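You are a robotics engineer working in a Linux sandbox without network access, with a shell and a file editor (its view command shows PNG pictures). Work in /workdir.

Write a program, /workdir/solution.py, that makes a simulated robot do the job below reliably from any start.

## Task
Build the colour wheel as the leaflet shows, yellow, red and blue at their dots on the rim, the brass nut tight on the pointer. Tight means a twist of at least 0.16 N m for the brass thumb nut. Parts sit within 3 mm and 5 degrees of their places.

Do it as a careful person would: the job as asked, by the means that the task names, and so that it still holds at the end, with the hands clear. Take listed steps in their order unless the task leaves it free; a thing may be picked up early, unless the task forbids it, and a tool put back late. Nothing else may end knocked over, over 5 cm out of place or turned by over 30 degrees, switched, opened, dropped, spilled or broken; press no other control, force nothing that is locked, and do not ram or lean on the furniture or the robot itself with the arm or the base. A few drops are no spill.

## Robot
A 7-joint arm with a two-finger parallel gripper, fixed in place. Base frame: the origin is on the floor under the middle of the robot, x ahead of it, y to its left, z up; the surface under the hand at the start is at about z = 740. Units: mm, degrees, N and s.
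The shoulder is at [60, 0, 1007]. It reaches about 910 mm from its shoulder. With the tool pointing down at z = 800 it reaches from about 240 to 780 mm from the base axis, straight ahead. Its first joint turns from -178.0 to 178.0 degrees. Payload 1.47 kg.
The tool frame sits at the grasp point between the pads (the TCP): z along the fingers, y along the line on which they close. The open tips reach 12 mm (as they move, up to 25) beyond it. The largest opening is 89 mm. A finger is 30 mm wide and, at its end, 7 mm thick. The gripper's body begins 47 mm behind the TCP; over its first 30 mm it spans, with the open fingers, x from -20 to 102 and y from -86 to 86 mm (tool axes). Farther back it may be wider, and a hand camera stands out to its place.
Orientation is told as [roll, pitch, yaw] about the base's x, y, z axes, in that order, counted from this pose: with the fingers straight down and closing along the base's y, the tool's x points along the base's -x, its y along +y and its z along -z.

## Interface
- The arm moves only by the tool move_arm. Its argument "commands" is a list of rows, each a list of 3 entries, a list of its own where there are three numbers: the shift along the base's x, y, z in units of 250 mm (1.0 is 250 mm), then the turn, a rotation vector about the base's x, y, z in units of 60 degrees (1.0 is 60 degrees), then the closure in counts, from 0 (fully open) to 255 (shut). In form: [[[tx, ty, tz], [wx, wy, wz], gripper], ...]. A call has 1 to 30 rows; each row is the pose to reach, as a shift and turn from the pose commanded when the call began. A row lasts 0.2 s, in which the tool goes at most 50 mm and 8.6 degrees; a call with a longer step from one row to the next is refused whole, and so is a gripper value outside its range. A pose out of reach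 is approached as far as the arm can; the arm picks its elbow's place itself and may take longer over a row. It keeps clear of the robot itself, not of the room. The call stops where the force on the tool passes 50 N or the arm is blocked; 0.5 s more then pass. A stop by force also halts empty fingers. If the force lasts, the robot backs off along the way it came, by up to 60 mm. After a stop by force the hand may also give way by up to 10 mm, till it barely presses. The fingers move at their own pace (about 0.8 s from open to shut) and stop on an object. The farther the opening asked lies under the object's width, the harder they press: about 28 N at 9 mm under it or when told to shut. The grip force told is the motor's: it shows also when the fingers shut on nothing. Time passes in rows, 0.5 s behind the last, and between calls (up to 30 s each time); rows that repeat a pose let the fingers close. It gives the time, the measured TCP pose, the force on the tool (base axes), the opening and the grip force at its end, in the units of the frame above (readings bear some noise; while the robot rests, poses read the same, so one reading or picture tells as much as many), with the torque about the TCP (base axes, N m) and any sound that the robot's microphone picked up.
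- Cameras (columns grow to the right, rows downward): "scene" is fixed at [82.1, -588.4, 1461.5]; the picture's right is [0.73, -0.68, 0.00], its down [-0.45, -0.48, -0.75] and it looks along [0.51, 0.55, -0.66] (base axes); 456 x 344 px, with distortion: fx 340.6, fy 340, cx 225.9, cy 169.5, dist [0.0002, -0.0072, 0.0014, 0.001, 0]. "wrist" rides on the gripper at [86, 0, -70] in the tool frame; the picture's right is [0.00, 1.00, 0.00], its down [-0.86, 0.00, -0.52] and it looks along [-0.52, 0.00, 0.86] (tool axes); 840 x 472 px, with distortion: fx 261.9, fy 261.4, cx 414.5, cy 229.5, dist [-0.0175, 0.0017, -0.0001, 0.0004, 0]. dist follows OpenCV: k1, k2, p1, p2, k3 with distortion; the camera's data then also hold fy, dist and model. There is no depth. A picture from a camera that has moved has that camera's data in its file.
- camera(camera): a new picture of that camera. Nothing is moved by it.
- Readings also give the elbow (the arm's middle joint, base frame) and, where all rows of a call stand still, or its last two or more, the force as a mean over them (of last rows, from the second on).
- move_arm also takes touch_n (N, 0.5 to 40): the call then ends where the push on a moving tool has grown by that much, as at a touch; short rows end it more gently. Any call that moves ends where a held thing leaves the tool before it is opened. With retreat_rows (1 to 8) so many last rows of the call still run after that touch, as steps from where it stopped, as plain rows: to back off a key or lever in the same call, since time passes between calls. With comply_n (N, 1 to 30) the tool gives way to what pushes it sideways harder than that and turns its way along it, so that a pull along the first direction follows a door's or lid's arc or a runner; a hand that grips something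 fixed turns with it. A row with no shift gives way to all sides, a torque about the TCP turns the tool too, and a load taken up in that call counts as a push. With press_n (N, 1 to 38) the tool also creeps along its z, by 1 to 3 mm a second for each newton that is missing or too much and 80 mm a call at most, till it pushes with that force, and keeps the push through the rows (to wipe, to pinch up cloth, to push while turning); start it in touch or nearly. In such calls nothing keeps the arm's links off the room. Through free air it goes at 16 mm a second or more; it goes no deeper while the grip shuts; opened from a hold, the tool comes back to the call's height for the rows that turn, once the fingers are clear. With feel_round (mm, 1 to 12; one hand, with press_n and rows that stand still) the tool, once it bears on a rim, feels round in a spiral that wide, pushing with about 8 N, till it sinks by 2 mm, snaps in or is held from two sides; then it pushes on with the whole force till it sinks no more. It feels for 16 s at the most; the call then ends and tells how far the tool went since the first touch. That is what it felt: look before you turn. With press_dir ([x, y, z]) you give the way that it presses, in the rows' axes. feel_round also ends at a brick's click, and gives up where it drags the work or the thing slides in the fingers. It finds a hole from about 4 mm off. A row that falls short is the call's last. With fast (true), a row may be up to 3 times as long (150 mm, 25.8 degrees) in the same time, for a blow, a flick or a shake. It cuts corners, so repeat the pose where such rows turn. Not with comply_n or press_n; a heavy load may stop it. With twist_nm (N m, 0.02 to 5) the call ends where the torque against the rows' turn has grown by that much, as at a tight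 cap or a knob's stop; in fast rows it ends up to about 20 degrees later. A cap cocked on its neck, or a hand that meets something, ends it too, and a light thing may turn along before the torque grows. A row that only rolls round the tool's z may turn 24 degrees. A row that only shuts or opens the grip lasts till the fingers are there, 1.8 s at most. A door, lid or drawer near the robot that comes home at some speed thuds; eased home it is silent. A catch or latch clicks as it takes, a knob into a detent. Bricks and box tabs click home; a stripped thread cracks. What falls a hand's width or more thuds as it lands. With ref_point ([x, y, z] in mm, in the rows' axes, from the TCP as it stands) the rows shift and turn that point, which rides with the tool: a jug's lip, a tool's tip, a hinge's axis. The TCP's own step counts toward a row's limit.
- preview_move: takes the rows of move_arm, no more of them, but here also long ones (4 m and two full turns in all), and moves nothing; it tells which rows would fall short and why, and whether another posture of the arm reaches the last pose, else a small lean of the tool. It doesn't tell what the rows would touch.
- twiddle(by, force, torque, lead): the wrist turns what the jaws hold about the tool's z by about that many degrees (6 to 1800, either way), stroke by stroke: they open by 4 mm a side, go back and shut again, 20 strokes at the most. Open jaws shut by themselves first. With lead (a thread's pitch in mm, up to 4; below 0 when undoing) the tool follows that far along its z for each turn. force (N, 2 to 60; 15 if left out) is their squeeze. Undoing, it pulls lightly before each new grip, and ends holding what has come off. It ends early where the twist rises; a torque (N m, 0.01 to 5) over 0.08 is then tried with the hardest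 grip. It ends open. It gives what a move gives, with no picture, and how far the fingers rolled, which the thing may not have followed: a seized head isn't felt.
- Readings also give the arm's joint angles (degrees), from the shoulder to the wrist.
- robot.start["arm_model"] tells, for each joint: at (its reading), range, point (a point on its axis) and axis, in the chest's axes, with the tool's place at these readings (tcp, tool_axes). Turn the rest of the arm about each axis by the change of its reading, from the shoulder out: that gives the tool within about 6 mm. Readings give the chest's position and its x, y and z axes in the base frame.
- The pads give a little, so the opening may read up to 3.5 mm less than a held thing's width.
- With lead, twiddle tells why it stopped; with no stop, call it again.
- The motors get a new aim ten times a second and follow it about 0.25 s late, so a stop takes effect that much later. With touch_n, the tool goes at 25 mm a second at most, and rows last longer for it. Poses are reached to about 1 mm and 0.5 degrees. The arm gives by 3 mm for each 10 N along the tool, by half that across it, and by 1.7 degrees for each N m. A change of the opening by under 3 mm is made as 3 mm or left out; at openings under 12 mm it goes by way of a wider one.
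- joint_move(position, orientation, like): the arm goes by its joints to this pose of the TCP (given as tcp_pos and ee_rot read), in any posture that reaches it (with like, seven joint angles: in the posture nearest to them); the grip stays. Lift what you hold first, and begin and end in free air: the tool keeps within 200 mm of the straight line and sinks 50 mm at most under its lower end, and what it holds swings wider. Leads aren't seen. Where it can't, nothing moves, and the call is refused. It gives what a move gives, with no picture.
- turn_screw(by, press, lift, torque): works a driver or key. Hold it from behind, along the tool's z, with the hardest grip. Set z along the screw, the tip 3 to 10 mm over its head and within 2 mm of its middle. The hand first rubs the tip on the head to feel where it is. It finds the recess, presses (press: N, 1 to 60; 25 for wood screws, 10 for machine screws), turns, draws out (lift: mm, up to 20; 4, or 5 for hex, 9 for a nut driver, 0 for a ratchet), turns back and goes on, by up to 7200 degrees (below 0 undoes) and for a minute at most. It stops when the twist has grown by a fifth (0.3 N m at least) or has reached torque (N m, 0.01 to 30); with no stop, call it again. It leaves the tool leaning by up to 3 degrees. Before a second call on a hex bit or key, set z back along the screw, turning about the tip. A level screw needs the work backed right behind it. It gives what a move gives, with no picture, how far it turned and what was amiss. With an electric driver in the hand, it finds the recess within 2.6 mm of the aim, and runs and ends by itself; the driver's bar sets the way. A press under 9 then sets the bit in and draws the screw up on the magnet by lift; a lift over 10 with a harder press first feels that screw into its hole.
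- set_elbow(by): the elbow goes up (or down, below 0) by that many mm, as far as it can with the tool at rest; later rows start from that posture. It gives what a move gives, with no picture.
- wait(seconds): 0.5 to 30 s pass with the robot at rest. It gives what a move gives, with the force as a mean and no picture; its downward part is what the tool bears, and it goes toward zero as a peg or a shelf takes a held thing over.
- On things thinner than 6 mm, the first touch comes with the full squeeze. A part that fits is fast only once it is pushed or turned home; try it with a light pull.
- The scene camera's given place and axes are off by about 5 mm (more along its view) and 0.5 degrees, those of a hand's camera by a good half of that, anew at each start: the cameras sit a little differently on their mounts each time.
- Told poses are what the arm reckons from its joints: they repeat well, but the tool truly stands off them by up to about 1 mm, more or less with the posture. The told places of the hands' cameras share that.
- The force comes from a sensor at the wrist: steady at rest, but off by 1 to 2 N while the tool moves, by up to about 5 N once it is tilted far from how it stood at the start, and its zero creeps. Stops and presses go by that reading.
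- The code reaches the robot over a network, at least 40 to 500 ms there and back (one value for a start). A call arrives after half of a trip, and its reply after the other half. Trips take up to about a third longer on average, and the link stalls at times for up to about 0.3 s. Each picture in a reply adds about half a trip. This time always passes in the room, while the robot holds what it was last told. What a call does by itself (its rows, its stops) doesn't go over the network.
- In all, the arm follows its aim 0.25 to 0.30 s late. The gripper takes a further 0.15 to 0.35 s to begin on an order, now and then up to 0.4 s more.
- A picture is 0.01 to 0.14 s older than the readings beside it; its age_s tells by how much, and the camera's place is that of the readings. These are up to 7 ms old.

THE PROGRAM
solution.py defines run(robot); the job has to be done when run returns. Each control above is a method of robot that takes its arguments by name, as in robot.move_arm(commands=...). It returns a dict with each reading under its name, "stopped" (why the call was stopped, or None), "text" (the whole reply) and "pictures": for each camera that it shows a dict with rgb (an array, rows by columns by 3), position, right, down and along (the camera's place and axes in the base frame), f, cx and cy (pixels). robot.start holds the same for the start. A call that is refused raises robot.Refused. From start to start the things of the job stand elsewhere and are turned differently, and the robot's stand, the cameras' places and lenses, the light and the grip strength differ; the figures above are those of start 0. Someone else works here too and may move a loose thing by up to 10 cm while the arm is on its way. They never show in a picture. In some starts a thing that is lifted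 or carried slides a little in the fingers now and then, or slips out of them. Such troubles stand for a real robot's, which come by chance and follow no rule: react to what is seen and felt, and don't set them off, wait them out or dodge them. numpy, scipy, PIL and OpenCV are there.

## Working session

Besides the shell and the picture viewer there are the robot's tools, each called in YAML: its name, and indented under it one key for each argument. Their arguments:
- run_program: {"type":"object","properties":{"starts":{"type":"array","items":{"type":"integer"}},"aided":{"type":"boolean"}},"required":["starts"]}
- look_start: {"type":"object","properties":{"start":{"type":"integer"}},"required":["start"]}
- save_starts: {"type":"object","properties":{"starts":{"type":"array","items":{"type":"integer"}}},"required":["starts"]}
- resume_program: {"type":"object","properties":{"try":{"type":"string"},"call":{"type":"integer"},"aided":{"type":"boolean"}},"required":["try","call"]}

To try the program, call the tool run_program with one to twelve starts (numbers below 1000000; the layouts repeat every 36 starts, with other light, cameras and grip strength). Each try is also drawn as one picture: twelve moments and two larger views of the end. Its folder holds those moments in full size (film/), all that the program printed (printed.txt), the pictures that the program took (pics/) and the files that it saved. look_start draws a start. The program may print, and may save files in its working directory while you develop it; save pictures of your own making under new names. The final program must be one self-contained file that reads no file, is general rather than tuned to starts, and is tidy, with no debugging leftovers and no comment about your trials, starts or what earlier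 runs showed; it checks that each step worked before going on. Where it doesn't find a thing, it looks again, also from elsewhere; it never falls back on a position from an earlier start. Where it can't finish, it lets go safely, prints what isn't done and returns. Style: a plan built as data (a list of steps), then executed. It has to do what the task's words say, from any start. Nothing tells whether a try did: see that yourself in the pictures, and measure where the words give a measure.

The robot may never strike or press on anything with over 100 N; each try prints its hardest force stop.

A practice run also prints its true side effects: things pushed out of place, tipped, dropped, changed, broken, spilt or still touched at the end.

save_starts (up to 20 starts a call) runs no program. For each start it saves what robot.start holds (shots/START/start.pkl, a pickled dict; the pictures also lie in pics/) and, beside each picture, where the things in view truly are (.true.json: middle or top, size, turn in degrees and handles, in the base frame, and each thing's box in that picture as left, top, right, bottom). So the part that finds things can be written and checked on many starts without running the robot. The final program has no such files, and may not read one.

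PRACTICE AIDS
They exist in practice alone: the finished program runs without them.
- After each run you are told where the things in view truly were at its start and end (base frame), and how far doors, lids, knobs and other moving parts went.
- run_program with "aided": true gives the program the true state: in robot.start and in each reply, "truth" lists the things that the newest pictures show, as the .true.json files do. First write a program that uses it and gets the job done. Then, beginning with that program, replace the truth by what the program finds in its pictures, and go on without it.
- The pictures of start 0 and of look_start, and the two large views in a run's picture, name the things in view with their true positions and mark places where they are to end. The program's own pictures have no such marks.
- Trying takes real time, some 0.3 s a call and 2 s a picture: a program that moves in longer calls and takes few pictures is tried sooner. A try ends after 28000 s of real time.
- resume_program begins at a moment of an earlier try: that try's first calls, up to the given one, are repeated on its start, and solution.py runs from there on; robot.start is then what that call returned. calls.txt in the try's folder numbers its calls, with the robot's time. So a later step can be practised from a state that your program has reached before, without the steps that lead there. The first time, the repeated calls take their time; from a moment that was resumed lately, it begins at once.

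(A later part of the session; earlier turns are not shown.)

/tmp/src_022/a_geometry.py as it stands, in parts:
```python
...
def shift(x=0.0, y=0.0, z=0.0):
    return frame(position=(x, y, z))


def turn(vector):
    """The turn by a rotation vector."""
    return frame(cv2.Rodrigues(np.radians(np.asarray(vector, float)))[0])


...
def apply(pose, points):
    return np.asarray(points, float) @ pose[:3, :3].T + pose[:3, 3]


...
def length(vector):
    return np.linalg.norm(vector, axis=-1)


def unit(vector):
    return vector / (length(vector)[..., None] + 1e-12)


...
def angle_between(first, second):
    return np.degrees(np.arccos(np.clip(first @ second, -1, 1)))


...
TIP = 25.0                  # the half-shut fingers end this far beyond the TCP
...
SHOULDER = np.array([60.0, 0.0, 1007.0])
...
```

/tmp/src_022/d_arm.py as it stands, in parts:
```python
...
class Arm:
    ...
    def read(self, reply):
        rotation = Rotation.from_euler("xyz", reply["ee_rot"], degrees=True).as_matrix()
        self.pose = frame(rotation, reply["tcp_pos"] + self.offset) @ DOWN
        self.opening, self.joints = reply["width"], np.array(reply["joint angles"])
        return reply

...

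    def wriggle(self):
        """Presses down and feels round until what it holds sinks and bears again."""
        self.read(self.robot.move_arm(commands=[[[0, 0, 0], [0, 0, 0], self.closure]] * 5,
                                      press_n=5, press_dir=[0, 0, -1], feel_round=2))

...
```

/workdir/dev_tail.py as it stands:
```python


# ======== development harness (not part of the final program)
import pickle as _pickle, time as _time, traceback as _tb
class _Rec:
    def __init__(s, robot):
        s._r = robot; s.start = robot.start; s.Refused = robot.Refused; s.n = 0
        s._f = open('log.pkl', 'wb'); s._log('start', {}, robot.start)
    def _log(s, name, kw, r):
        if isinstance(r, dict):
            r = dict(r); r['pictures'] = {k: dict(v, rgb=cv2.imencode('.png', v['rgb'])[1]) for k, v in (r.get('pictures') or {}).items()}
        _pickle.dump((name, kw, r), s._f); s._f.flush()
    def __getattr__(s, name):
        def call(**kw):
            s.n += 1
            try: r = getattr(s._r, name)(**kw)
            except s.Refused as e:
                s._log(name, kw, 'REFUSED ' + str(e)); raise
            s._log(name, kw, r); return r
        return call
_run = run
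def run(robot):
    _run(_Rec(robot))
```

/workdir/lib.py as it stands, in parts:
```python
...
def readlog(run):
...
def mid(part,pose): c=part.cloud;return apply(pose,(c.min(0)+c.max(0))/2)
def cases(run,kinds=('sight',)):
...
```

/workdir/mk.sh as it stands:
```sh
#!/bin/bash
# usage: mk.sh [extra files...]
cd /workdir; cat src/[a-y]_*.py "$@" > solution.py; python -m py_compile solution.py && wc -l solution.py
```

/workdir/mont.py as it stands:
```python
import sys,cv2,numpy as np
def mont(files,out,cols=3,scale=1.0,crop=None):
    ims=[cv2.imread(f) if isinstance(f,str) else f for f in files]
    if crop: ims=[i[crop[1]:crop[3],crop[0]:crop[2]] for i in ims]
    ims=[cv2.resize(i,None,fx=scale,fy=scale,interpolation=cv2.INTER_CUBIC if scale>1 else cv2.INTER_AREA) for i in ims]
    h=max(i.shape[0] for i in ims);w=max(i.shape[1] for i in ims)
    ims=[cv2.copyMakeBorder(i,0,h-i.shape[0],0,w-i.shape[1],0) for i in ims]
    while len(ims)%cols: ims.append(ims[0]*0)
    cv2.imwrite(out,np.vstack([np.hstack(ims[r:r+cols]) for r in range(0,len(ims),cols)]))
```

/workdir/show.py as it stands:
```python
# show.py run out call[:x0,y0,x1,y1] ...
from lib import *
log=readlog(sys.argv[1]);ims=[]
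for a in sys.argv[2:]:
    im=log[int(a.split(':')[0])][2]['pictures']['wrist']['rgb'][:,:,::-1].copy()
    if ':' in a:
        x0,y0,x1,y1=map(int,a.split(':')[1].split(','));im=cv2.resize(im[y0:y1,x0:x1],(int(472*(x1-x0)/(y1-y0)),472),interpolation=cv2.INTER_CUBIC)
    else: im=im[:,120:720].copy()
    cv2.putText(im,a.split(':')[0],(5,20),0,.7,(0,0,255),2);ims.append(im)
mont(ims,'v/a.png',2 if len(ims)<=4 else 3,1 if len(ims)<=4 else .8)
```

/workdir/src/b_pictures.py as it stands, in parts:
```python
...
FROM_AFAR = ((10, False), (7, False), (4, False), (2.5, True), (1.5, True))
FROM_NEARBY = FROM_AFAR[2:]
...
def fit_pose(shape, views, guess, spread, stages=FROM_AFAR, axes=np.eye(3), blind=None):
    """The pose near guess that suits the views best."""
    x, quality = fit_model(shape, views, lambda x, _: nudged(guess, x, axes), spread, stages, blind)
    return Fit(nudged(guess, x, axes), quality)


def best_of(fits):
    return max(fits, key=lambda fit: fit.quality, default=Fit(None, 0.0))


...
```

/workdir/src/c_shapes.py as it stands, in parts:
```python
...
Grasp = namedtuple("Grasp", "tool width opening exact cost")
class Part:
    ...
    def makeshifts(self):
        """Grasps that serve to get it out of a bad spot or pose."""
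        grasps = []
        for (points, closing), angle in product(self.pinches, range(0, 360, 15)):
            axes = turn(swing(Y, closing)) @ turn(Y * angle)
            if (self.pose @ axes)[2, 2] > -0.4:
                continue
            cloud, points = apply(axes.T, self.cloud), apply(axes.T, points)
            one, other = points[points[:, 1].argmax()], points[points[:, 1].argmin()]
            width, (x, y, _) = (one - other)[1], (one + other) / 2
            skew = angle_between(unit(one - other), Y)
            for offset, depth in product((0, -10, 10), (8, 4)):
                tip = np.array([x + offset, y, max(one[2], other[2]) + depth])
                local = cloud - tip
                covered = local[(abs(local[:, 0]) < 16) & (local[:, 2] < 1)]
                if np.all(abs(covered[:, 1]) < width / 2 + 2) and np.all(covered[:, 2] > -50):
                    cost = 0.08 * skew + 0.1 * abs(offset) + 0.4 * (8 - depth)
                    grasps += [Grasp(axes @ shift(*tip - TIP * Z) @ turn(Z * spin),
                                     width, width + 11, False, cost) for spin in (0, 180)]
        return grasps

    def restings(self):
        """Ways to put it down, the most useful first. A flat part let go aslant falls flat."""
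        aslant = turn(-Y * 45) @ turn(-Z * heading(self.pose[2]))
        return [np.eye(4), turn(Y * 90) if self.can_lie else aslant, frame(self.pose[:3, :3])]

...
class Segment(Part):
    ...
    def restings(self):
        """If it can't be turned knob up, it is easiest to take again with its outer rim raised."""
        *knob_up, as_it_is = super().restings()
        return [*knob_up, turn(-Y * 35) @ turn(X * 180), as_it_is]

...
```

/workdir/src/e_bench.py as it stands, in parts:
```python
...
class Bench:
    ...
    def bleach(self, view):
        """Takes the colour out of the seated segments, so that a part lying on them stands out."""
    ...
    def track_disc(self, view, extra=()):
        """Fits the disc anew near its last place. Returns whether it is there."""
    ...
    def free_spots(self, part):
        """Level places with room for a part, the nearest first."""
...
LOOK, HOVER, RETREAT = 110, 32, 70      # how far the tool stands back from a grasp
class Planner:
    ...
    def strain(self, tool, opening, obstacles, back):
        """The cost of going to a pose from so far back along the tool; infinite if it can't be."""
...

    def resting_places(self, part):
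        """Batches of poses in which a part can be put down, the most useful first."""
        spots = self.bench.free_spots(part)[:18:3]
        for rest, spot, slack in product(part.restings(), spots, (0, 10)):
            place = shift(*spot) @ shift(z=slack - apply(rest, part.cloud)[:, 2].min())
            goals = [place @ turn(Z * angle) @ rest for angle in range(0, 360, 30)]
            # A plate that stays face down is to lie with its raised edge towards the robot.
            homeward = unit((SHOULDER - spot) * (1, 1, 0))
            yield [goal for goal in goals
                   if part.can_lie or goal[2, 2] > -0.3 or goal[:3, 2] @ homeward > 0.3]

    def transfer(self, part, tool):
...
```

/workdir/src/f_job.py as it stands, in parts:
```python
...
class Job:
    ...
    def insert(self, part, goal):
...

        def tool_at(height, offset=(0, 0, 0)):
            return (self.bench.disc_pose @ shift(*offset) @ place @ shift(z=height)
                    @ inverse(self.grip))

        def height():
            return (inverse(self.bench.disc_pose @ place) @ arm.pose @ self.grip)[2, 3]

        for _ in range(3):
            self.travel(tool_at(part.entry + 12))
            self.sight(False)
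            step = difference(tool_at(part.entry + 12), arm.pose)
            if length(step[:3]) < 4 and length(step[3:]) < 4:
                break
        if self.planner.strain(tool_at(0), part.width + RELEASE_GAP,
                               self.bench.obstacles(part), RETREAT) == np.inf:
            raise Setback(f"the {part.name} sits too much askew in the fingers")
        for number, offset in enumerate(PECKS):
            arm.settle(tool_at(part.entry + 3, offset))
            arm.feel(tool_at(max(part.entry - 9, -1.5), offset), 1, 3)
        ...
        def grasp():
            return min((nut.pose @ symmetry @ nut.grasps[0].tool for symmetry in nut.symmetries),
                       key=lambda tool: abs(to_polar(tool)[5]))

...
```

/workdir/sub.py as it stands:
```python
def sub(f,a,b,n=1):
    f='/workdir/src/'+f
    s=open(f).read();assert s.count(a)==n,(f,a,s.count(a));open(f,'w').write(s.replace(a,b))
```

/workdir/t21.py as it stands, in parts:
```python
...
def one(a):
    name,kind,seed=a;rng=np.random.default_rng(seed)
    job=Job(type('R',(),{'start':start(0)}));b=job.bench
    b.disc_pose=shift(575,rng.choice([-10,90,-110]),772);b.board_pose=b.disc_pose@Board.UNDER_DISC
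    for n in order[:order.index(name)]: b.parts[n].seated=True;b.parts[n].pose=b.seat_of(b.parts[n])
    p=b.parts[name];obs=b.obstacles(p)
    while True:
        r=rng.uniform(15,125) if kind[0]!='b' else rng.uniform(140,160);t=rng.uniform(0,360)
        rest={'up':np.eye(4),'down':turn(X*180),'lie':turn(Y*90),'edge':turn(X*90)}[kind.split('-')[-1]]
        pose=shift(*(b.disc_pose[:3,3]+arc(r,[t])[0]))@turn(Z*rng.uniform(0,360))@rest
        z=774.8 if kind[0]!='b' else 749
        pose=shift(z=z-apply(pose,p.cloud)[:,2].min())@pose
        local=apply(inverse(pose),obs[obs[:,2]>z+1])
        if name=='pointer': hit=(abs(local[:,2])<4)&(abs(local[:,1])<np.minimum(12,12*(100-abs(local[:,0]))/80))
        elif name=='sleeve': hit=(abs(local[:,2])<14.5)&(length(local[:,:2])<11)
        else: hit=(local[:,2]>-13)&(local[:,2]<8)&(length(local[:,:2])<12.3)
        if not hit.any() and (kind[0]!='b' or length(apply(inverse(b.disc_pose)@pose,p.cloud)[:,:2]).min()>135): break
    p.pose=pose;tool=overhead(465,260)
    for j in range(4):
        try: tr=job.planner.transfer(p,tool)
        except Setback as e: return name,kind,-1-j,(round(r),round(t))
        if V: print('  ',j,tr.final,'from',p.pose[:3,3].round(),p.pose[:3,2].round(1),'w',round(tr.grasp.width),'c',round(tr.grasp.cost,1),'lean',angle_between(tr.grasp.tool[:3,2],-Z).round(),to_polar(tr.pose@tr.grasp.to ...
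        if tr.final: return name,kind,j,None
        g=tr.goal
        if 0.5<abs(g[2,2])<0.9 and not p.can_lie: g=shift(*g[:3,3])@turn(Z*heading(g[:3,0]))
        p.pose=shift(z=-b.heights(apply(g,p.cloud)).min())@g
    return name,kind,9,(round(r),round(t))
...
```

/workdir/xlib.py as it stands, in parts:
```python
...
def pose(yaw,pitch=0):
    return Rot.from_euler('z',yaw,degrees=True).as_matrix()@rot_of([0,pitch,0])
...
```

```bash
cd /workdir && python - <<'E'
from sub import sub
sub('e_bench.py','''    def resting_places(self, part):
        """Batches of poses in which a part can be put down, the most useful first."""
        spots = self.bench.free_spots(part)[:18:3]
        for rest, spot, slack in product(part.restings(), spots, (0, 10)):
            place = shift(*spot) @ shift(z=slack - apply(rest, part.cloud)[:, 2].min())
            goals = [place @ turn(Z * angle) @ rest for angle in range(0, 360, 30)]
            # A plate that stays face down is to lie with its raised edge towards the robot.
            homeward = unit((SHOULDER - spot) * (1, 1, 0))
            yield [goal for goal in goals
                   if part.can_lie or goal[2, 2] > -0.3 or goal[:3, 2] @ homeward > 0.3]
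''','''    def is_handy(self, part, pose, obstacles):
        """Whether a part that is put down like this can be turned the right way up from there."""
        if not part.can_lie:        # face down, it is to have its raised edge towards the robot
            homeward = unit((SHOULDER - pose[:3, 3]) * (1, 1, 0))
            return pose[2, 2] > -0.3 or pose[:3, 2] @ homeward > 0.3
        return abs(pose[2, 2]) > 0.5 or any(
            self.strain(pose @ symmetry @ grasp.tool, grasp.opening, obstacles, LOOK) < 3
            for symmetry in part.symmetries for grasp in part.grasps if grasp.cost < 3)

    def resting_places(self, part):
        """Batches of poses in which a part can be put down, the most useful first."""
        spots, obstacles = self.bench.free_spots(part)[:18:3], self.bench.obstacles(part)
        for rest, spot, slack in product(part.restings(), spots, (0, 10)):
            place = shift(*spot) @ shift(z=slack - apply(rest, part.cloud)[:, 2].min())
            goals = [place @ turn(Z * angle) @ rest for angle in range(0, 360, 30)]
            yield [goal for goal in goals if self.is_handy(part, goal, obstacles)]
''')
E
sed -i 's/for j in range(4):/for j in range(5):/' t21.py; time OMP_NUM_THREADS=1 python t21.py
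```

```text
sleeve up {0: 25, 1: 5} []
sleeve lie {1: 20, 2: 9, -1: 1} [(23, 341)]
sleeve b-lie {2: 23, 1: 5, -1: 2} [(153, 184), (153, 197)]
sleeve b-up {0: 16, 1: 14} []
nut up {0: 20, 1: 9, -1: 1} [(25, 156)]
nut down {2: 7, 3: 18, -1: 3, 9: 2} [(25, 156), (47, 217), (86, 197), (37, 32), (71, 187)]
nut lie {1: 5, 2: 20, -1: 5} [(25, 156), (33, 201), (94, 101), (37, 32), (41, 24)]
nut b-lie {2: 25, 1: 2, -1: 3} [(153, 197), (149, 44), (152, 256)]
nut b-down {3: 17, 2: 6, 9: 7} [(148, 186), (156, 186), (150, 217), (153, 197), (148, 207), (156, 197), (150, 187)]
nut b-up {1: 16, 0: 14} []
pointer up {1: 16, 0: 14} []
pointer edge {1: 30} []
real	8m23.708s
user	15m50.983s
sys	0m15.268s
```

```bash
cd /workdir && python - <<'E'
from sub import sub
sub('e_bench.py','''        return abs(pose[2, 2]) > 0.5 or any(
            self.strain(pose @ symmetry @ grasp.tool, grasp.opening, obstacles, LOOK) < 3
            for symmetry in part.symmetries for grasp in part.grasps if grasp.cost < 3)
''','''        tilt = angle_between(pose[:3, 2], Z)
        righting = [grasp for grasp in part.grasps
                    if angle_between(grasp.tool[:3, 2], -Z) < tilt - 55]
        return tilt < 60 or any(
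            self.strain(pose @ symmetry @ grasp.tool, grasp.opening, obstacles, LOOK) < 3
            for symmetry in part.symmetries for grasp in righting)
''')
sub('e_bench.py','free_spots(part)[:18:3]','free_spots(part)[:27:3]')
E
OMP_NUM_THREADS=1 python - <<'E'
import t21,time
from multiprocessing import Pool
from collections import Counter
with Pool(2) as P:
    for n,k in [('nut','b-down'),('nut','down'),('sleeve','b-lie')]:
        t=time.time();R=P.map(t21.one,[(n,k,s) for s in range(30)],1)
        print(n,k,dict(Counter(r[2] for r in R)),[r[3] for r in R if r[3]],round(time.time()-t),flush=True)
E
```

```text
nut b-down {3: 23, 2: 6, 4: 1} [] 67
nut down {2: 8, 3: 19, -1: 3} [(25, 156), (47, 217), (37, 32)] 47
sleeve b-lie {2: 25, 1: 5} [] 65
```

```bash
cd /workdir && python - <<'E'
from sub import sub
sub('c_shapes.py','''                    grasps += [Grasp(axes @ shift(*tip - TIP * Z) @ turn(Z * spin),
                                     width, width + 11, False, cost) for spin in (0, 180)]
''','''                    grasps += [Grasp(axes @ shift(*tip - TIP * Z) @ turn(Z * spin), width,
                                     width + gap, False, cost + 0.6 * (11 - gap))
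                               for spin in (0, 180) for gap in (11, 5)]
''')
E
OMP_NUM_THREADS=1 python - <<'E'
import t21,time
from multiprocessing import Pool
from collections import Counter
with Pool(2) as P:
    for n,k in [('nut','lie'),('nut','down'),('nut','b-lie'),('sleeve','lie')]:
        t=time.time();R=P.map(t21.one,[(n,k,s) for s in range(30)],1)
        print(n,k,dict(Counter(r[2] for r in R)),[(s,r[3]) for s,r in enumerate(R) if r[3]],round(time.time()-t),flush=True)
E
```

```text
nut lie {1: 6, 2: 20, -1: 4} [(3, (25, 156)), (17, (33, 201)), (22, (37, 32)), (26, (41, 24))] 60
nut down {2: 8, 3: 20, -1: 2} [(9, (47, 217)), (22, (37, 32))] 71
nut b-lie {2: 27, 1: 2, -1: 1} [(20, (149, 44))] 63
sleeve lie {1: 20, 2: 9, -1: 1} [(13, (23, 341))] 62
```

```bash
cd /workdir && ./mk.sh dev_trace.py dev_tail.py && rm -rf /tmp/src_023 && cp -r src /tmp/src_023
```

```text
1695 solution.py
```

run_program:
  starts: [17,18,19,20,21,22,23,24,25,30]
  aided: true

```text
start 17: the simulator could not run this start; take another

start 18: the simulator could not run this start; take another

start 19: the program ran to its end; ended at 1026 s after 391 calls; force stops 0; side effects: none; picture: runs/023_start19/film.png
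truly, at the start (base frame, mm): large yellow segment middle [741.0, 330.0, 762.0], turned 93.0 degrees; pale yellow segment middle [305.0, -194.0, 753.0], turned -68.0 degrees; large orange segment middle [446.0, -375.0, 762.0], turned 17.0 degrees; pale orange segment middle [694.0, 217.0, 762.0], turned -53.0 degrees; large red segment middle [525.0, 437.0, 762.0], turned 165.0 degrees; pale red segment middle [676.0, -289.0, 762.0], turned 124.0 degrees; large purple segment middle [708.0, -443.0, 762.0], turned 163.0 degrees; pale purple segment middle [542.0, 293.0, 762.0], turned 167.0 degrees; large blue segment middle [558.0, -375.0, 762.0], turned 0.0 degrees; pale blue segment middle [332.0, 76.0, 753.0], turned 97.0 degrees; large green segment middle [390.0, 362.0, 758.0], turned 61.0 degrees; pale green segment middle [374.0, -37.0, 753.0], turned -88.0 degrees; pointer sleeve middle [369.0, 166.0, 754.0], turned -12.0 degrees; wheel pointer middle [607.0, -183.0, 761.0], turned 0.0 degrees; brass thumb nut middle [293.0, -88.0, 750.0], turned 74.0 degrees; colour wheel disc middle [575.0, -10.0, 786.0], turned -90.0 degrees
truly, at the end (base frame, mm): large yellow segment middle [669.0, -11.0, 778.0], turned 0.0 degrees; pale yellow segment middle [622.0, -11.0, 778.0], turned 0.0 degrees; large orange segment middle [622.0, -91.0, 778.0], turned -60.0 degrees; pale orange segment middle [599.0, -51.0, 778.0], turned -60.0 degrees; large red segment middle [528.0, -91.0, 778.0], turned -120.0 degrees; pale red segment middle [551.0, -52.0, 778.0], turned -120.0 degrees; large purple segment middle [481.0, -11.0, 778.0], turned 180.0 degrees; pale purple segment middle [528.0, -11.0, 778.0], turned 180.0 degrees; large blue segment middle [529.0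, 70.0, 778.0], turned 120.0 degrees; pale blue segment middle [552.0, 31.0, 778.0], turned 120.0 degrees; large green segment middle [621.0, 70.0, 778.0], turned 60.0 degrees; pale green segment middle [599.0, 31.0, 778.0], turned 60.0 degrees; pointer sleeve middle [575.0, -10.0, 786.0], turned -65.0 degrees; wheel pointer middle [575.0, -10.0, 805.0], turned 90.0 degrees; brass thumb nut middle [575.0, -10.0, 819.0], turned 97.0 degrees; colour wheel disc middle [575.0, -10.0, 786.0], turned -90.0 degrees
Trying to set in the large green segment: the large green is no longer where it was seen
The colour wheel is built and the nut is tight.

start 20: the program ran to its end; ended at 1051 s after 405 calls; force stops 0; side effects: none; picture: runs/023_start20/film.png
truly, at the start (base frame, mm): large yellow segment middle [716.0, 475.0, 762.0], turned -140.0 degrees; pale yellow segment middle [551.0, -155.0, 762.0], turned 0.0 degrees; large orange segment middle [444.0, -261.0, 762.0], turned -92.0 degrees; pale orange segment middle [667.0, 333.0, 762.0], turned 129.0 degrees; large red segment middle [558.0, 455.0, 762.0], turned 0.0 degrees; pale red segment middle [653.0, -220.0, 762.0], turned 115.0 degrees; large purple segment middle [632.0, -331.0, 762.0], turned 2.0 degrees; pale purple segment middle [342.0, 109.0, 753.0], turned 179.0 degrees; large blue segment middle [558.0, -275.0, 762.0], turned 0.0 degrees; pale blue segment middle [532.0, 291.0, 762.0], turned -165.0 degrees; large green segment middle [439.0, 452.0, 762.0], turned 68.0 degrees; pale green segment middle [414.0, -163.0, 758.0], turned 53.0 degrees; pointer sleeve middle [321.0, 36.0, 754.0], turned -156.0 degrees; wheel pointer middle [607.0, -83.0, 761.0], turned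 0.0 degrees; brass thumb nut middle [330.0, -71.0, 750.0], turned -85.0 degrees; colour wheel disc middle [575.0, 90.0, 786.0], turned -90.0 degrees
truly, at the end (base frame, mm): large yellow segment middle [667.0, 90.0, 778.0], turned 0.0 degrees; pale yellow segment middle [620.0, 90.0, 778.0], turned 0.0 degrees; large orange segment middle [619.0, 8.0, 778.0], turned -60.0 degrees; pale orange segment middle [596.0, 48.0, 778.0], turned -60.0 degrees; large red segment middle [525.0, 9.0, 778.0], turned -120.0 degrees; pale red segment middle [549.0, 48.0, 778.0], turned -120.0 degrees; large purple segment middle [479.0, 89.0, 778.0], turned 180.0 degrees; pale purple segment middle [524.0, 89.0, 778.0], turned 180.0 degrees; large blue segment middle [526.0, 171.0, 778.0], turned 120.0 degrees; pale blue segment middle [548.0, 131.0, 778.0], turned 120.0 degrees; large green segment middle [620.0, 171.0, 778.0], turned 60.0 degrees; pale green segment middle [597.0, 131.0, 778.0], turned 60.0 degrees; pointer sleeve middle [573.0, 90.0, 786.0], turned -158.0 degrees; wheel pointer middle [573.0, 90.0, 805.0], turned 90.0 degrees; brass thumb nut middle [572.0, 90.0, 819.0], turned -89.0 degrees; colour wheel disc middle [572.0, 90.0, 786.0], turned -90.0 degrees
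Trying to set in the large blue segment: the large blue is no longer where it was seen
Trying to set in the large yellow segment: a move ended early: stopped in row 7: the held thing left the tool; the commanded pose is now the measured one
The colour wheel is built and the nut is tight.

start 21: the program ran to its end; ended at 921 s after 371 calls; force stops 0; side effects: none; picture: runs/023_start21/film.png
truly, at the start (base frame, mm): large yellow segment middle [639.0, 524.0, 762.0], turned 15.0 degrees; pale yellow segment middle [367.0, -357.0, 753.0], turned -149.0 degrees; large orange segment middle [339.0, -209.0, 753.0], turned 57.0 degrees; pale orange segment middle [738.0, 438.0, 762.0], turned 8.0 degrees; large red segment middle [558.0, 455.0, 762.0], turned 0.0 degrees; pale red segment middle [740.0, -208.0, 762.0], turned 89.0 degrees; large purple segment middle [702.0, -288.0, 762.0], turned -105.0 degrees; pale purple segment middle [471.0, 330.0, 762.0], turned 0.0 degrees; large blue segment middle [558.0, -275.0, 762.0], turned 0.0 degrees; pale blue segment middle [551.0, 330.0, 762.0], turned 0.0 degrees; large green segment middle [425.0, 456.0, 760.0], turned 16.0 degrees; pale green segment middle [342.0, -72.0, 753.0], turned -16.0 degrees; pointer sleeve middle [375.0, 296.0, 754.0], turned 145.0 degrees; wheel pointer middle [607.0, -83.0, 761.0], turned 0.0 degrees; brass thumb nut middle [440.0, -101.0, 759.0], turned -169.0 degrees
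truly, at the end (base frame, mm): large yellow segment middle [669.0, 91.0, 778.0], turned 0.0 degrees; pale yellow segment middle [622.0, 90.0, 778.0], turned 0.0 degrees; large orange segment middle [621.0, 9.0, 778.0], turned -60.0 degrees; pale orange segment middle [599.0, 49.0, 778.0], turned -59.0 degrees; large red segment middle [528.0, 9.0, 778.0], turned -120.0 degrees; pale red segment middle [551.0, 49.0, 778.0], turned -120.0 degrees; large purple segment middle [481.0, 90.0, 778.0], turned 180.0 degrees; pale purple segment middle [527.0, 91.0, 778.0], turned -180.0 degrees; large blue segment middle [528.0, 172.0, 778.0], turned 120.0 degrees; pale blue segment middle [551.0, 132.0, 778.0], turned 120.0 degrees; large green segment middle [622.0, 172.0, 778.0], turned 60.0 degrees; pale green segment middle [599.0, 133.0, 778.0], turned 59.0 degrees; pointer sleeve middle [575.0, 91.0, 786.0], turned 115.0 degrees; wheel pointer middle [575.0, 91.0, 805.0], turned 90.0 degrees; brass thumb nut middle [575.0, 91.0, 819.0], turned 179.0 degrees; colour wheel disc middle [575.0, 91.0, 786.0], turned -90.0 degrees
The colour wheel is built and the nut is tight.

start 22: the program ran to its end; ended at 1050 s after 420 calls; force stops 0; side effects: none; picture: runs/023_start22/film.png
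truly, at the start (base frame, mm): large yellow segment middle [621.0, 427.0, 762.0], turned -89.0 degrees; pale yellow segment middle [551.0, -105.0, 762.0], turned 0.0 degrees; large orange segment middle [421.0, -63.0, 761.0], turned 113.0 degrees; pale orange segment middle [739.0, 420.0, 762.0], turned -180.0 degrees; large red segment middle [558.0, 578.0, 762.0], turned 13.0 degrees; pale red segment middle [680.0, -106.0, 762.0], turned 137.0 degrees; large purple segment middle [667.0, -297.0, 762.0], turned -17.0 degrees; pale purple segment middle [518.0, 357.0, 762.0], turned -75.0 degrees; large blue segment middle [536.0, -219.0, 762.0], turned 88.0 degrees; pale blue segment middle [493.0, 463.0, 762.0], turned -175.0 degrees; large green segment middle [376.0, 443.0, 753.0], turned 165.0 degrees; pale green segment middle [362.0, 225.0, 753.0], turned -109.0 degrees; pointer sleeve middle [362.0, 330.0, 754.0], turned 15.0 degrees; wheel pointer middle [607.0, -33.0, 761.0], turned 0.0 degrees; brass thumb nut middle [391.0, 39.0, 750.0], turned -167.0 degrees
truly, at the end (base frame, mm): large yellow segment middle [668.0, 140.0, 778.0], turned 1.0 degrees; pale yellow segment middle [622.0, 140.0, 778.0], turned 0.0 degrees; large orange segment middle [621.0, 59.0, 778.0], turned -59.0 degrees; pale orange segment middle [597.0, 99.0, 778.0], turned -60.0 degrees; large red segment middle [528.0, 58.0, 778.0], turned -120.0 degrees; pale red segment middle [550.0, 98.0, 778.0], turned -120.0 degrees; large purple segment middle [481.0, 140.0, 778.0], turned -180.0 degrees; pale purple segment middle [525.0, 140.0, 778.0], turned -179.0 degrees; large blue segment middle [527.0, 221.0, 778.0], turned 120.0 degrees; pale blue segment middle [550.0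, 181.0, 778.0], turned 120.0 degrees; large green segment middle [621.0, 220.0, 778.0], turned 61.0 degrees; pale green segment middle [598.0, 181.0, 778.0], turned 60.0 degrees; pointer sleeve middle [573.0, 140.0, 786.0], turned 7.0 degrees; wheel pointer middle [574.0, 139.0, 805.0], turned 90.0 degrees; brass thumb nut middle [574.0, 140.0, 819.0], turned 179.0 degrees; colour wheel disc middle [574.0, 140.0, 786.0], turned -90.0 degrees
Trying to set in the pale blue segment: the pale blue is no longer where it was seen
The colour wheel is built and the nut is tight.

start 23: the program ran to its end; ended at 873 s after 350 calls; force stops 0; side effects: none; picture: runs/023_start23/film.png
truly, at the start (base frame, mm): large yellow segment middle [637.0, 245.0, 762.0], turned -169.0 degrees; pale yellow segment middle [551.0, -255.0, 762.0], turned 0.0 degrees; large orange segment middle [301.0, -150.0, 753.0], turned -160.0 degrees; pale orange segment middle [738.0, 216.0, 762.0], turned 5.0 degrees; large red segment middle [550.0, 393.0, 762.0], turned -127.0 degrees; pale red segment middle [631.0, -255.0, 762.0], turned 0.0 degrees; large purple segment middle [712.0, -288.0, 762.0], turned -14.0 degrees; pale purple segment middle [325.0, 219.0, 753.0], turned -130.0 degrees; large blue segment middle [490.0, -447.0, 762.0], turned 171.0 degrees; pale blue segment middle [479.0, 283.0, 762.0], turned -170.0 degrees; large green segment middle [334.0, 386.0, 753.0], turned 28.0 degrees; pale green segment middle [471.0, -255.0, 762.0], turned 0.0 degrees; pointer sleeve middle [483.0, 201.0, 763.0], turned 162.0 degrees; wheel pointer middle [607.0, -183.0, 761.0], turned 0.0 degrees; brass thumb nut middle [332.0, -285.0, 750.0], turned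 -137.0 degrees; colour wheel disc middle [575.0, -10.0, 786.0], turned -90.0 degrees
truly, at the end (base frame, mm): large yellow segment middle [665.0, -11.0, 778.0], turned 0.0 degrees; pale yellow segment middle [620.0, -11.0, 778.0], turned 0.0 degrees; large orange segment middle [620.0, -91.0, 778.0], turned -60.0 degrees; pale orange segment middle [597.0, -53.0, 778.0], turned -60.0 degrees; large red segment middle [526.0, -92.0, 778.0], turned -120.0 degrees; pale red segment middle [549.0, -52.0, 778.0], turned -120.0 degrees; large purple segment middle [479.0, -11.0, 778.0], turned -180.0 degrees; pale purple segment middle [525.0, -11.0, 778.0], turned -180.0 degrees; large blue segment middle [526.0, 71.0, 778.0], turned 120.0 degrees; pale blue segment middle [548.0, 31.0, 778.0], turned 120.0 degrees; large green segment middle [619.0, 71.0, 778.0], turned 60.0 degrees; pale green segment middle [597.0, 31.0, 778.0], turned 59.0 degrees; pointer sleeve middle [572.0, -11.0, 786.0], turned 112.0 degrees; wheel pointer middle [573.0, -11.0, 805.0], turned 90.0 degrees; brass thumb nut middle [572.0, -11.0, 819.0], turned -89.0 degrees; colour wheel disc middle [572.0, -11.0, 786.0], turned -90.0 degrees
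Trying to set in the large yellow segment: the large yellow is no longer where it was seen
The colour wheel is built and the nut is tight.

start 24: the simulator could not run this start; take another

start 25: the program ran to its end; ended at 1052 s after 421 calls; force stops 0; side effects: none; picture: runs/023_start25/film.png
truly, at the start (base frame, mm): large yellow segment middle [760.0, 325.0, 762.0], turned 12.0 degrees; pale yellow segment middle [554.0, -238.0, 762.0], turned -94.0 degrees; large orange segment middle [481.0, -455.0, 761.0], turned -16.0 degrees; pale orange segment middle [681.0, 230.0, 762.0], turned 0.0 degrees; large red segment middle [608.0, 355.0, 762.0], turned 0.0 degrees; pale red segment middle [729.0, -269.0, 762.0], turned 100.0 degrees; large purple segment middle [745.0, -384.0, 762.0], turned 30.0 degrees; pale purple segment middle [532.0, 208.0, 762.0], turned 171.0 degrees; large blue segment middle [608.0, -375.0, 762.0], turned 0.0 degrees; pale blue segment middle [501.0, 304.0, 762.0], turned 60.0 degrees; large green segment middle [378.0, 7.0, 753.0], turned 146.0 degrees; pale green segment middle [372.0, -198.0, 753.0], turned -174.0 degrees; pointer sleeve middle [391.0, 252.0, 754.0], turned -63.0 degrees; wheel pointer middle [657.0, -183.0, 761.0], turned 0.0 degrees; brass thumb nut middle [362.0, -90.0, 750.0], turned -77.0 degrees; colour wheel disc middle [625.0, -10.0, 786.0], turned -90.0 degrees
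truly, at the end (base frame, mm): large yellow segment middle [718.0, -10.0, 778.0], turned 0.0 degrees; pale yellow segment middle [672.0, -11.0, 778.0], turned 0.0 degrees; large orange segment middle [671.0, -92.0, 778.0], turned -60.0 degrees; pale orange segment middle [648.0, -52.0, 778.0], turned -60.0 degrees; large red segment middle [578.0, -92.0, 778.0], turned -120.0 degrees; pale red segment middle [601.0, -53.0, 778.0], turned -120.0 degrees; large purple segment middle [531.0, -11.0, 778.0], turned -180.0 degrees; pale purple segment middle [576.0, -11.0, 778.0], turned -180.0 degrees; large blue segment middle [578.0, 71.0, 778.0], turned 120.0 degrees; pale blue segment middle [600.0, 30.0, 778.0], turned 120.0 degrees; large green segment middle [672.0, 71.0, 778.0], turned 60.0 degrees; pale green segment middle [649.0, 31.0, 778.0], turned 61.0 degrees; pointer sleeve middle [625.0, -11.0, 786.0], turned -79.0 degrees; wheel pointer middle [624.0, -11.0, 805.0], turned 90.0 degrees; brass thumb nut middle [625.0, -11.0, 819.0], turned -89.0 degrees; colour wheel disc middle [625.0, -11.0, 786.0], turned -90.0 degrees
Trying to set in the large green segment: the large green is no longer where it was seen
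Trying to set in the pale purple segment: the pale purple has shifted in the fingers
The colour wheel is built and the nut is tight.

start 30: the program ran to its end; ended at 1089 s after 391 calls; force stops 0; side effects: none; picture: runs/023_start30/film.png
truly, at the start (base frame, mm): large yellow segment middle [663.0, 385.0, 762.0], turned -109.0 degrees; pale yellow segment middle [551.0, -255.0, 762.0], turned 0.0 degrees; large orange segment middle [446.0, -408.0, 762.0], turned 47.0 degrees; pale orange segment middle [706.0, 211.0, 762.0], turned 76.0 degrees; large red segment middle [558.0, 355.0, 762.0], turned 0.0 degrees; pale red segment middle [724.0, -330.0, 762.0], turned -155.0 degrees; large purple segment middle [679.0, -458.0, 761.0], turned 145.0 degrees; pale purple segment middle [531.0, 254.0, 762.0], turned -99.0 degrees; large blue segment middle [558.0, -375.0, 762.0], turned 0.0 degrees; pale blue segment middle [282.0, 258.0, 753.0], turned -141.0 degrees; large green segment middle [427.0, 427.0, 761.0], turned -101.0 degrees; pale green segment middle [442.0, -223.0, 762.0], turned 39.0 degrees; pointer sleeve middle [422.0, 215.0, 750.0], turned -90.0 degrees; wheel pointer middle [607.0, -183.0, 761.0], turned 0.0 degrees; brass thumb nut middle [358.0, -284.0, 750.0], turned 109.0 degrees; colour wheel disc middle [575.0, -10.0, 786.0], turned -90.0 degrees
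truly, at the end (base frame, mm): large yellow segment middle [668.0, -10.0, 778.0], turned -1.0 degrees; pale yellow segment middle [622.0, -10.0, 778.0], turned 0.0 degrees; large orange segment middle [620.0, -91.0, 778.0], turned -60.0 degrees; pale orange segment middle [599.0, -52.0, 778.0], turned -60.0 degrees; large red segment middle [527.0, -91.0, 778.0], turned -120.0 degrees; pale red segment middle [550.0, -51.0, 778.0], turned -120.0 degrees; large purple segment middle [481.0, -11.0, 778.0], turned -180.0 degrees; pale purple segment middle [527.0, -10.0, 778.0], turned -180.0 degrees; large blue segment middle [527.0, 71.0, 778.0], turned 120.0 degrees; pale blue segment middle [550.0, 31.0, 778.0], turned 120.0 degrees; large green segment middle [621.0, 70.0, 778.0], turned 60.0 degrees; pale green segment middle [598.0, 31.0, 778.0], turned 60.0 degrees; pointer sleeve middle [574.0, -10.0, 786.0], turned -70.0 degrees; wheel pointer middle [575.0, -10.0, 805.0], turned 90.0 degrees; brass thumb nut middle [574.0, -10.0, 819.0], turned 136.0 degrees; colour wheel disc middle [574.0, -10.0, 786.0], turned -90.0 degrees
Trying to set in the large yellow segment: a move ended early: stopped in row 5: the held thing left the tool; the commanded pose is now the measured one
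The colour wheel is built and the nut is tight.
```

```bash
cd /workdir && cat > t22.py <<'E'
# where does the disc move? (aided runs)
from lib import *
for run in sys.argv[1:]:
    log=readlog(run);last=None;lk=0
    print(run)
    for k,(n,kw,r) in enumerate(log):
        if not isinstance(r,dict): continue
        d=next((x for x in r.get('truth') or [] if x['name']=='colour wheel disc'),None)
        if d is None: continue
        c=np.r_[d['centre'][:2],d['yaw']]
        if last is not None and abs(c-last).max()>0.5: print('  ',lk,k,n,c-last,r.get('tcp_pos'),r.get('force'),r.get('stopped'),list(kw)[1:])
        last=c;lk=k
E
python t22.py 023_start20 023_start23 023_start22 023_start30 023_start25 023_start21 023_start19
```

```text
023_start20
   364 365 move_arm [-2. -1.  0.] [573.5, 89.0, 828.5] [-1.1, -0.4, 1.1] stopped in row 5: it sank and bears again, or is held from two sides; the commanded pose is now the measured one ['press_n', 'press_dir', 'feel_round']
   394 395 twiddle [0. 1. 0.] [572.9, 90.1, 849.1] [-0.3, 0.1, -0.7] None ['force', 'torque', 'lead']
   395 396 twiddle [-1.  0.  0.] [572.1, 90.1, 846.0] [-0.2, 0.3, -0.5] None ['force', 'torque', 'lead']
023_start23
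   287 288 move_arm [-2.  0.  0.] [571.0, -10.3, 809.4] [0.5, -0.2, 0.9] stopped in row 5: it sank and bears again, or is held from two sides; the commanded pose is now the measured one ['press_n', 'press_dir', 'feel_round']
   333 334 move_arm [-1. -1.  0.] [572.4, -10.5, 851.0] [-0.3, -0.7, -0.4] stopped in row 12: the force on the tool changed by as much as was asked; the commanded pose now lies on the row's line, as far along as the tool got ['touch_n']
023_start22
   363 364 move_arm [-1.  0.  0.] [572.5, 139.1, 807.3] [0.9, -0.7, 0.6] stopped in row 5: it sank and bears again, or is held from two sides; the commanded pose is now the measured one ['press_n', 'press_dir', 'feel_round']
023_start30
   374 375 move_arm [-1.  0.  0.] [573.9, -10.5, 850.3] [-1.2, 0.2, -0.4] stopped in row 13: the force on the tool changed by as much as was asked; the commanded pose now lies on the row's line, as far along as the tool got ['touch_n']
023_start25
   415 416 twiddle [ 0. -1.  0.] [625.9, -11.1, 845.0] [-0.3, 0.1, -0.1] the twist at the wrist rose to the torque asked for ['force', 'torque', 'lead']
023_start21
   364 365 twiddle [0. 1. 0.] [575.7, 90.3, 846.4] [-0.1, -0.3, 0.4] None ['force', 'torque', 'lead']
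023_start19
```

```bash
cd /workdir && grep -n -B14 -A3 "has shifted" runs/023_start25/trace.txt | cut -c1-170; for s in 19 20 21 22 23 25 30; do echo $s $(grep -c "settle" runs/023_start$s/trace.txt) $(grep "grip" runs/023_start$s/trace.txt | sed 's/.*\] \([0-9.]*\) at.*/\1/' | sort -n | head -4 | tr '\n' ' '); done
```

```text
265-  feel False off [0.06 0.55 0.01] F [-0.4, 0.3, -0.2] call 278
266-  took 12.9 [ 22.   23.7   1.4 118.2   0.9  37.7  47.3] t 614.0
267-   look 281
268-   disc True [627.   -11.46 772.25  -0.1    0.1 ]
269-   grip pale purple [-0.36 -0.02  0.37  0.03  3.59 -0.58] 0.68 at [ 577.14  -11.69  793.22 -179.63    4.12]
270-   look 283
271-   disc True [626.97 -11.52 772.03  -0.1    0.07]
272-   grip pale purple [-1.96 -0.21  4.29  0.02  2.48  1.27] 0.65 at [576.35 -10.37 789.87 179.14   2.92]
273-   look 285
274-   disc True [627.13 -11.44 772.08  -0.07   0.04]
275-   grip pale purple [-0.78 -0.05  1.63  0.02  2.65  0.58] 0.63 at [577.05 -10.88 792.21 179.12   2.8 ]
276-  settle [-0.68 -0.28 -0.02  0.3  -0.06 -0.35]
277-  feel True off [-0.79 -0.17  5.38] F [-0.9, 0.2, 0.3] call 289
278-   look 291
279:SETBACK the pale purple has shifted in the fingers
280-   grip pale purple [ 0.  0.  0. -0.  0.  0.] 0.27 at [577.78 -11.61 786.48 179.76   1.03]
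281-  feel True off [ 0.05 -0.09  3.89] F [-0.4, 0.2, -0.2] call 294
282-   look 299
19 16 0.63 0.66 0.69 0.73
20 17 0.58 0.58 0.61 0.61
21 17 0.61 0.63 0.66 0.66
22 21 0.66 0.68 0.7 0.71
23 18 0.54 0.56 0.69 0.7
25 16 0.27 0.59 0.63 0.63
30 15 0.61 0.68 0.68 0.71
```

```bash
cd /workdir && python show.py 023_start25 281:300,130,540,330 283:300,130,540,330 285:300,130,540,330 291:300,130,540,330; python - <<'E'
from lib import *
log=readlog('023_start25')
for k in range(278,295):
    n,kw,r=log[k];t={x['name']:x for x in r.get('truth') or []}.get('pale purple segment')
    print(k,n,r.get('tcp_pos'),r.get('ee_rot'),r.get('width'),t and (t['centre'],t['yaw'],t['tilt']))
E
sed -n 258,266p runs/023_start25/trace.txt
```

```text
278 move_arm [532.8, 207.6, 786.4] [-1.1, -0.5, 155.8] 31.7 ([532.0, 208.0, 762.0], 171.0, 0)
279 move_arm [532.8, 207.6, 786.8] [-1.1, -0.5, 155.3] 12.9 ([532.0, 208.0, 763.0], 171.0, 0)
280 move_arm [576.5, -11.4, 820.8] [-0.2, 0.3, 164.8] 12.9 ([576.0, -11.0, 797.0], -179.0, 1)
281 camera None None None ([576.0, -11.0, 797.0], -179.0, 1)
282 move_arm [579.6, -10.8, 822.0] [0.3, -3.4, 164.8] 12.9 ([578.0, -10.0, 798.0], -179.0, 3)
283 camera None None None ([578.0, -10.0, 798.0], -179.0, 3)
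284 move_arm [582.3, -12.4, 825.2] [-0.3, -6.3, 165.4] 12.9 ([579.0, -11.0, 801.0], -179.0, 6)
285 camera None None None ([580.0, -11.0, 801.0], -179.0, 6)
286 move_arm [585.1, -13.4, 817.6] [0.1, -8.7, 166.3] 12.9 ([581.0, -12.0, 794.0], -178.0, 8)
287 move_arm [585.4, -12.2, 817.7] [0.1, -8.7, 166.3] 12.9 ([581.0, -11.0, 794.0], -177.0, 8)
288 move_arm [584.2, -13.3, 817.5] [-0.4, -8.7, 165.9] 12.9 ([580.0, -11.0, 794.0], -178.0, 8)
289 move_arm [584.1, -13.2, 811.4] [-0.2, -8.6, 166.1] 12.9 ([581.0, -12.0, 788.0], -178.0, 8)
290 move_arm [583.9, -13.2, 816.3] [-0.2, -8.6, 166.1] 12.9 ([580.0, -12.0, 793.0], -178.0, 8)
291 camera None None None ([580.0, -12.0, 792.0], -178.0, 8)
292 move_arm [583.9, -13.2, 816.2] [-0.2, -8.6, 166.1] 12.9 ([580.0, -12.0, 792.0], -178.0, 8)
293 move_arm [586.7, 216.7, 807.8] [0.1, -9.0, -163.9] 12.9 ([582.0, 216.0, 784.0], -148.0, 8)
294 move_arm [586.3, 216.4, 788.8] [-0.3, -8.8, -163.3] 12.9 ([582.0, 216.0, 765.0], -147.0, 7)
  plan pale purple True exact True cost 0.0 w 12.8 spin -15 [ 24. 517. 785.   2.  -1. -48.] [ -1. 518. 801.   0.  -0. -14.]
  swing [ 21.4  12.3   1.5 114.4   1.4  52.3  46.2]
   look 274
   fit pale purple 4 [533.68 207.54 758.62 170.73   2.07] 0.86
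  plan pale purple True exact True cost 0.0 w 12.8 spin -15 [ 24. 517. 785.   2.  -0. -48.] [ -1. 518. 801.   0.  -0. -14.]
   look 276
   fit pale purple 5 [533.6  207.   759.58 170.52   1.12] 0.83
  feel False off [0.06 0.55 0.01] F [-0.4, 0.3, -0.2] call 278
  took 12.9 [ 22.   23.7   1.4 118.2   0.9  37.7  47.3] t 614.0
```

View /workdir/v/a.png

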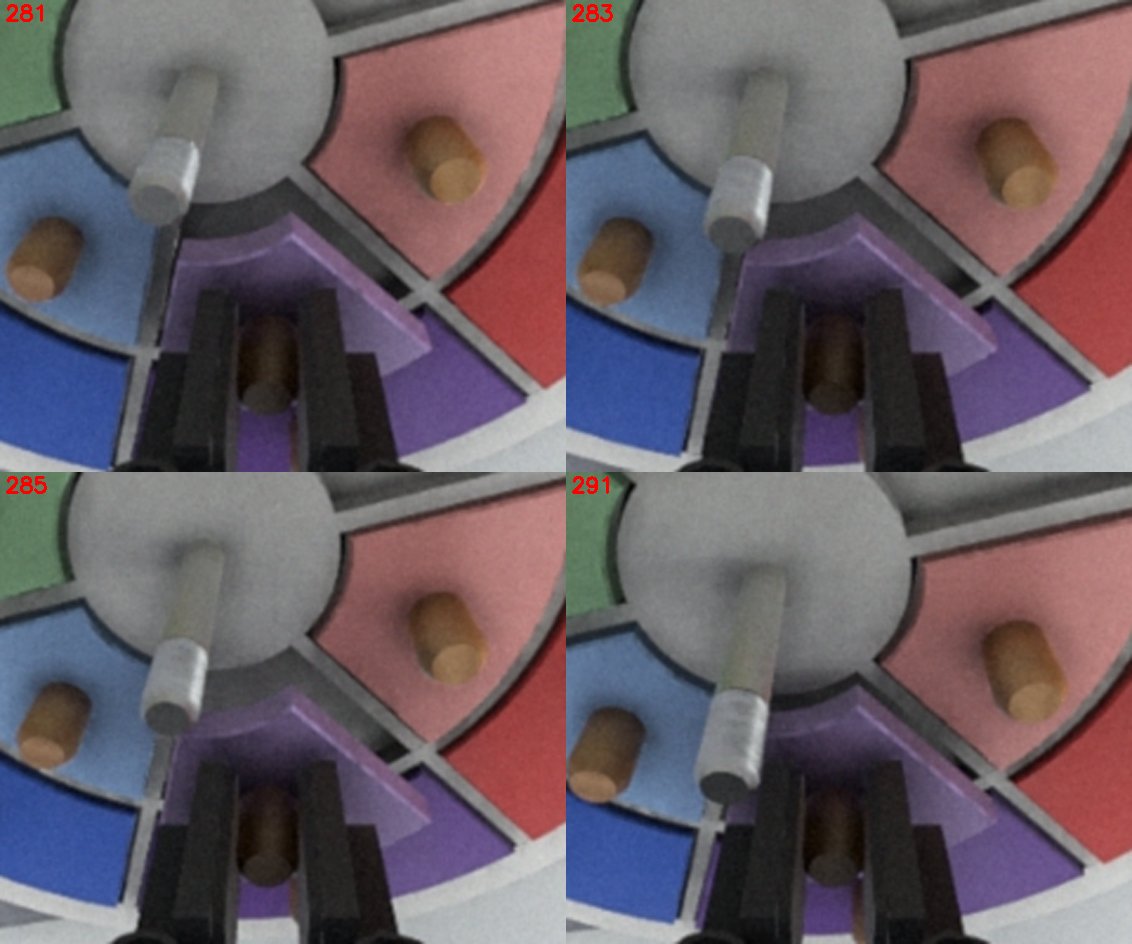

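```bash
cd /workdir && cat > t23.py <<'E'
# in-hand fit with and without bleaching, against the truth
from lib import *
import os
from multiprocessing import Pool
cv2.setNumThreads(1)
def fit(part,view,grip):
    spread=(3,.3,3,.3,6,10) if not part.can_lie else (0.05,.3,3,.1,.3,4)
    starts=[(0,FROM_AFAR),(0,FROM_NEARBY)]+[(s,FROM_NEARBY) for s in (3,6,9)]
    return best_of(fit_pose(part,[view],view.tool@shift(z=s)@grip,spread,st,view.tool[:3,:3]) for s,st in starts)
def one(run):
    out=[];seen=-9
    for c,view,b,part,t,d in cases(run):
        first=c['call']-seen>3;seen=c['call']
        if t is None or d is None or not first or part.name.startswith('large'): continue
        row=[]
        for bl in (0,1):
            if bl: b.bleach(view)
            f=fit(part,view,c['grip'])
            if not bl: b.track_disc(view,[(part,f.pose)])
            e=mid(part,f.pose)-b.disc_pose[:3,3]-(np.array(t['centre'])-d['centre']+Z*14)
            tilt=angle_between(f.pose[:3,2],b.disc_pose[:3,2]);tilt=min(tilt,180-tilt)
            row.append([length(e[:2]),e[2],tilt-min(t['tilt'],180-t['tilt']),f.quality])
        out.append((run,c['call'],part.name,np.array(row)))
    return out
if __name__=='__main__':
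    runs=[r for r in sorted(os.listdir('runs')) if r[:3] in ('016','022','023') and os.path.exists(f'runs/{r}/cases.pkl')]
    R=sum(Pool(2).map(one,runs,1),[])
    for n in sorted({r[2] for r in R}):
        A=np.array([r[3] for r in R if r[2]==n])
        print(n,len(A))
        for k in (0,1): print('    ','bleached' if k else 'plain   ','rms',np.sqrt((A[:,k,:3]**2).mean(0)),'max',abs(A[:,k,:3]).max(0),'q mean/min',A[:,k,3].mean().round(2),A[:,k,3].min().round(2))
E
time OMP_NUM_THREADS=1 python t23.py
```

```text
nut 19
     plain    rms [0.55 0.6  0.74] max [0.93 1.53 2.54] q mean/min 0.68 0.53
     bleached rms [0.54 0.49 0.74] max [0.95 1.09 2.54] q mean/min 0.62 0.58
pale blue 19
     plain    rms [0.55 0.81 1.02] max [0.93 1.57 2.96] q mean/min 0.73 0.63
     bleached rms [0.49 0.68 0.78] max [0.9  1.1  1.75] q mean/min 0.79 0.71
pale green 19
     plain    rms [0.53 0.86 1.1 ] max [1.11 1.84 3.12] q mean/min 0.71 0.63
     bleached rms [0.72 0.77 0.8 ] max [1.56 1.7  1.73] q mean/min 0.77 0.67
pale orange 19
     plain    rms [1.01 1.1  1.03] max [2.35 2.2  2.75] q mean/min 0.66 0.53
     bleached rms [0.87 0.94 0.94] max [1.56 1.73 2.25] q mean/min 0.73 0.64
pale purple 20
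     plain    rms [0.69 1.   1.44] max [1.36 2.47 3.  ] q mean/min 0.72 0.57
     bleached rms [0.53 0.72 1.23] max [0.83 1.29 2.35] q mean/min 0.8 0.69
pale red 19
     plain    rms [0.6  1.02 0.92] max [0.89 1.58 2.48] q mean/min 0.71 0.58
     bleached rms [0.55 0.96 0.86] max [0.94 1.6  2.07] q mean/min 0.78 0.69
pale yellow 19
     plain    rms [0.46 0.92 0.49] max [0.94 1.56 1.14] q mean/min 0.79 0.67
     bleached rms [0.45 0.91 0.42] max [0.81 1.62 0.68] q mean/min 0.8 0.71
pointer 19
     plain    rms [0.59 0.48 0.79] max [1.08 0.93 2.45] q mean/min 0.93 0.9
     bleached rms [0.59 0.48 0.79] max [1.08 0.93 2.45] q mean/min 0.93 0.9
sleeve 21
     plain    rms [0.86 0.68 0.48] max [2.06 2.27 0.62] q mean/min 0.78 0.61
     bleached rms [0.86 0.64 0.47] max [2.06 2.15 0.62] q mean/min 0.67 0.53
real	0m33.785s
user	1m1.709s
sys	0m1.854s
```

```bash
cd /workdir && python - <<'E'
from sub import sub
sub('f_job.py','''        if not part.can_lie:
            spread = (3, 0.3, 0.3 if sure_of_depth else 3, 0.3, 6, 10)
''','''        if not part.can_lie:
            self.bench.bleach(view)
            spread = (3, 0.3, 0.3 if sure_of_depth else 3, 0.3, 6, 10)
''')
sub('f_job.py','''        for _ in range(3):
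            if height() > part.thread + 4:      # it rests on the step below the post's thread
                arm.wriggle()
''','''        for width in (1, 1.5, 2, 2):
            if height() > part.thread + 4:      # it rests on the step below the post's thread
                arm.wriggle(width)
''')
sub('d_arm.py','''    def wriggle(self):
        """Presses down and feels round until what it holds sinks and bears again."""''','''    def wriggle(self, width):
        """Presses down and feels round until what it holds sinks and bears again."""''')
sub('d_arm.py','feel_round=2))','feel_round=width))')
E
./mk.sh; awk 'length>100{print FILENAME": "FNR": "$0}' src/*.py; python -m pyflakes solution.py 2>&1 | head; python - <<'E'
import re,ast,collections
s=open('/workdir/solution.py').read();t=ast.parse(s)
names=[n.name for n in ast.walk(t) if isinstance(n,(ast.FunctionDef,ast.ClassDef))]+[n.id for n in ast.walk(t) if isinstance(n,ast.Name) and isinstance(n.ctx,ast.Store)]+[n.attr for n in ast.walk(t) if isinstance(n,ast.Attribute) and isinstance(n.ctx,ast.Store)]
print([n for n in set(names) if len(re.findall(r'\b'+n+r'\b',s))<2])
E
```

```text
1624 solution.py
src/a_geometry.py: 138:     """The joint angles, roughly, that reach a pose with the elbow up; None if it is out of reach."""
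src/c_shapes.py: 70:                                view.project(apply(pose, arc(128, [angle]) + ring(2.5, 0, 6)))).mean()
src/c_shapes.py: 258:         sets = [unhidden(view, pose, rim, view.stencil(self.silhouette(view, pose, [self.knob]), 2))]
src/c_shapes.py: 273:     symmetries = [turn(Z * angle) @ turn(X * flip) for flip in (0, 180) for angle in range(0, 360, 30)]
src/e_bench.py: 151:         if fit.quality < 0.5 or fit_pose(part, [view], fit.pose, [1] * 6, FROM_NEARBY).quality < 0.35:
src/e_bench.py: 175:         """Whether a view shows the part at its seat. What is screwed fast counts as seated anyway."""
src/e_bench.py: 322:         """The poses of a move that keeps low but clear, with a part held at grip in the tool frame."""
src/e_bench.py: 336:             """The pose at a share of the way, with all that moves at least so high over the board."""
python3.13: No module named pyflakes
[]
```

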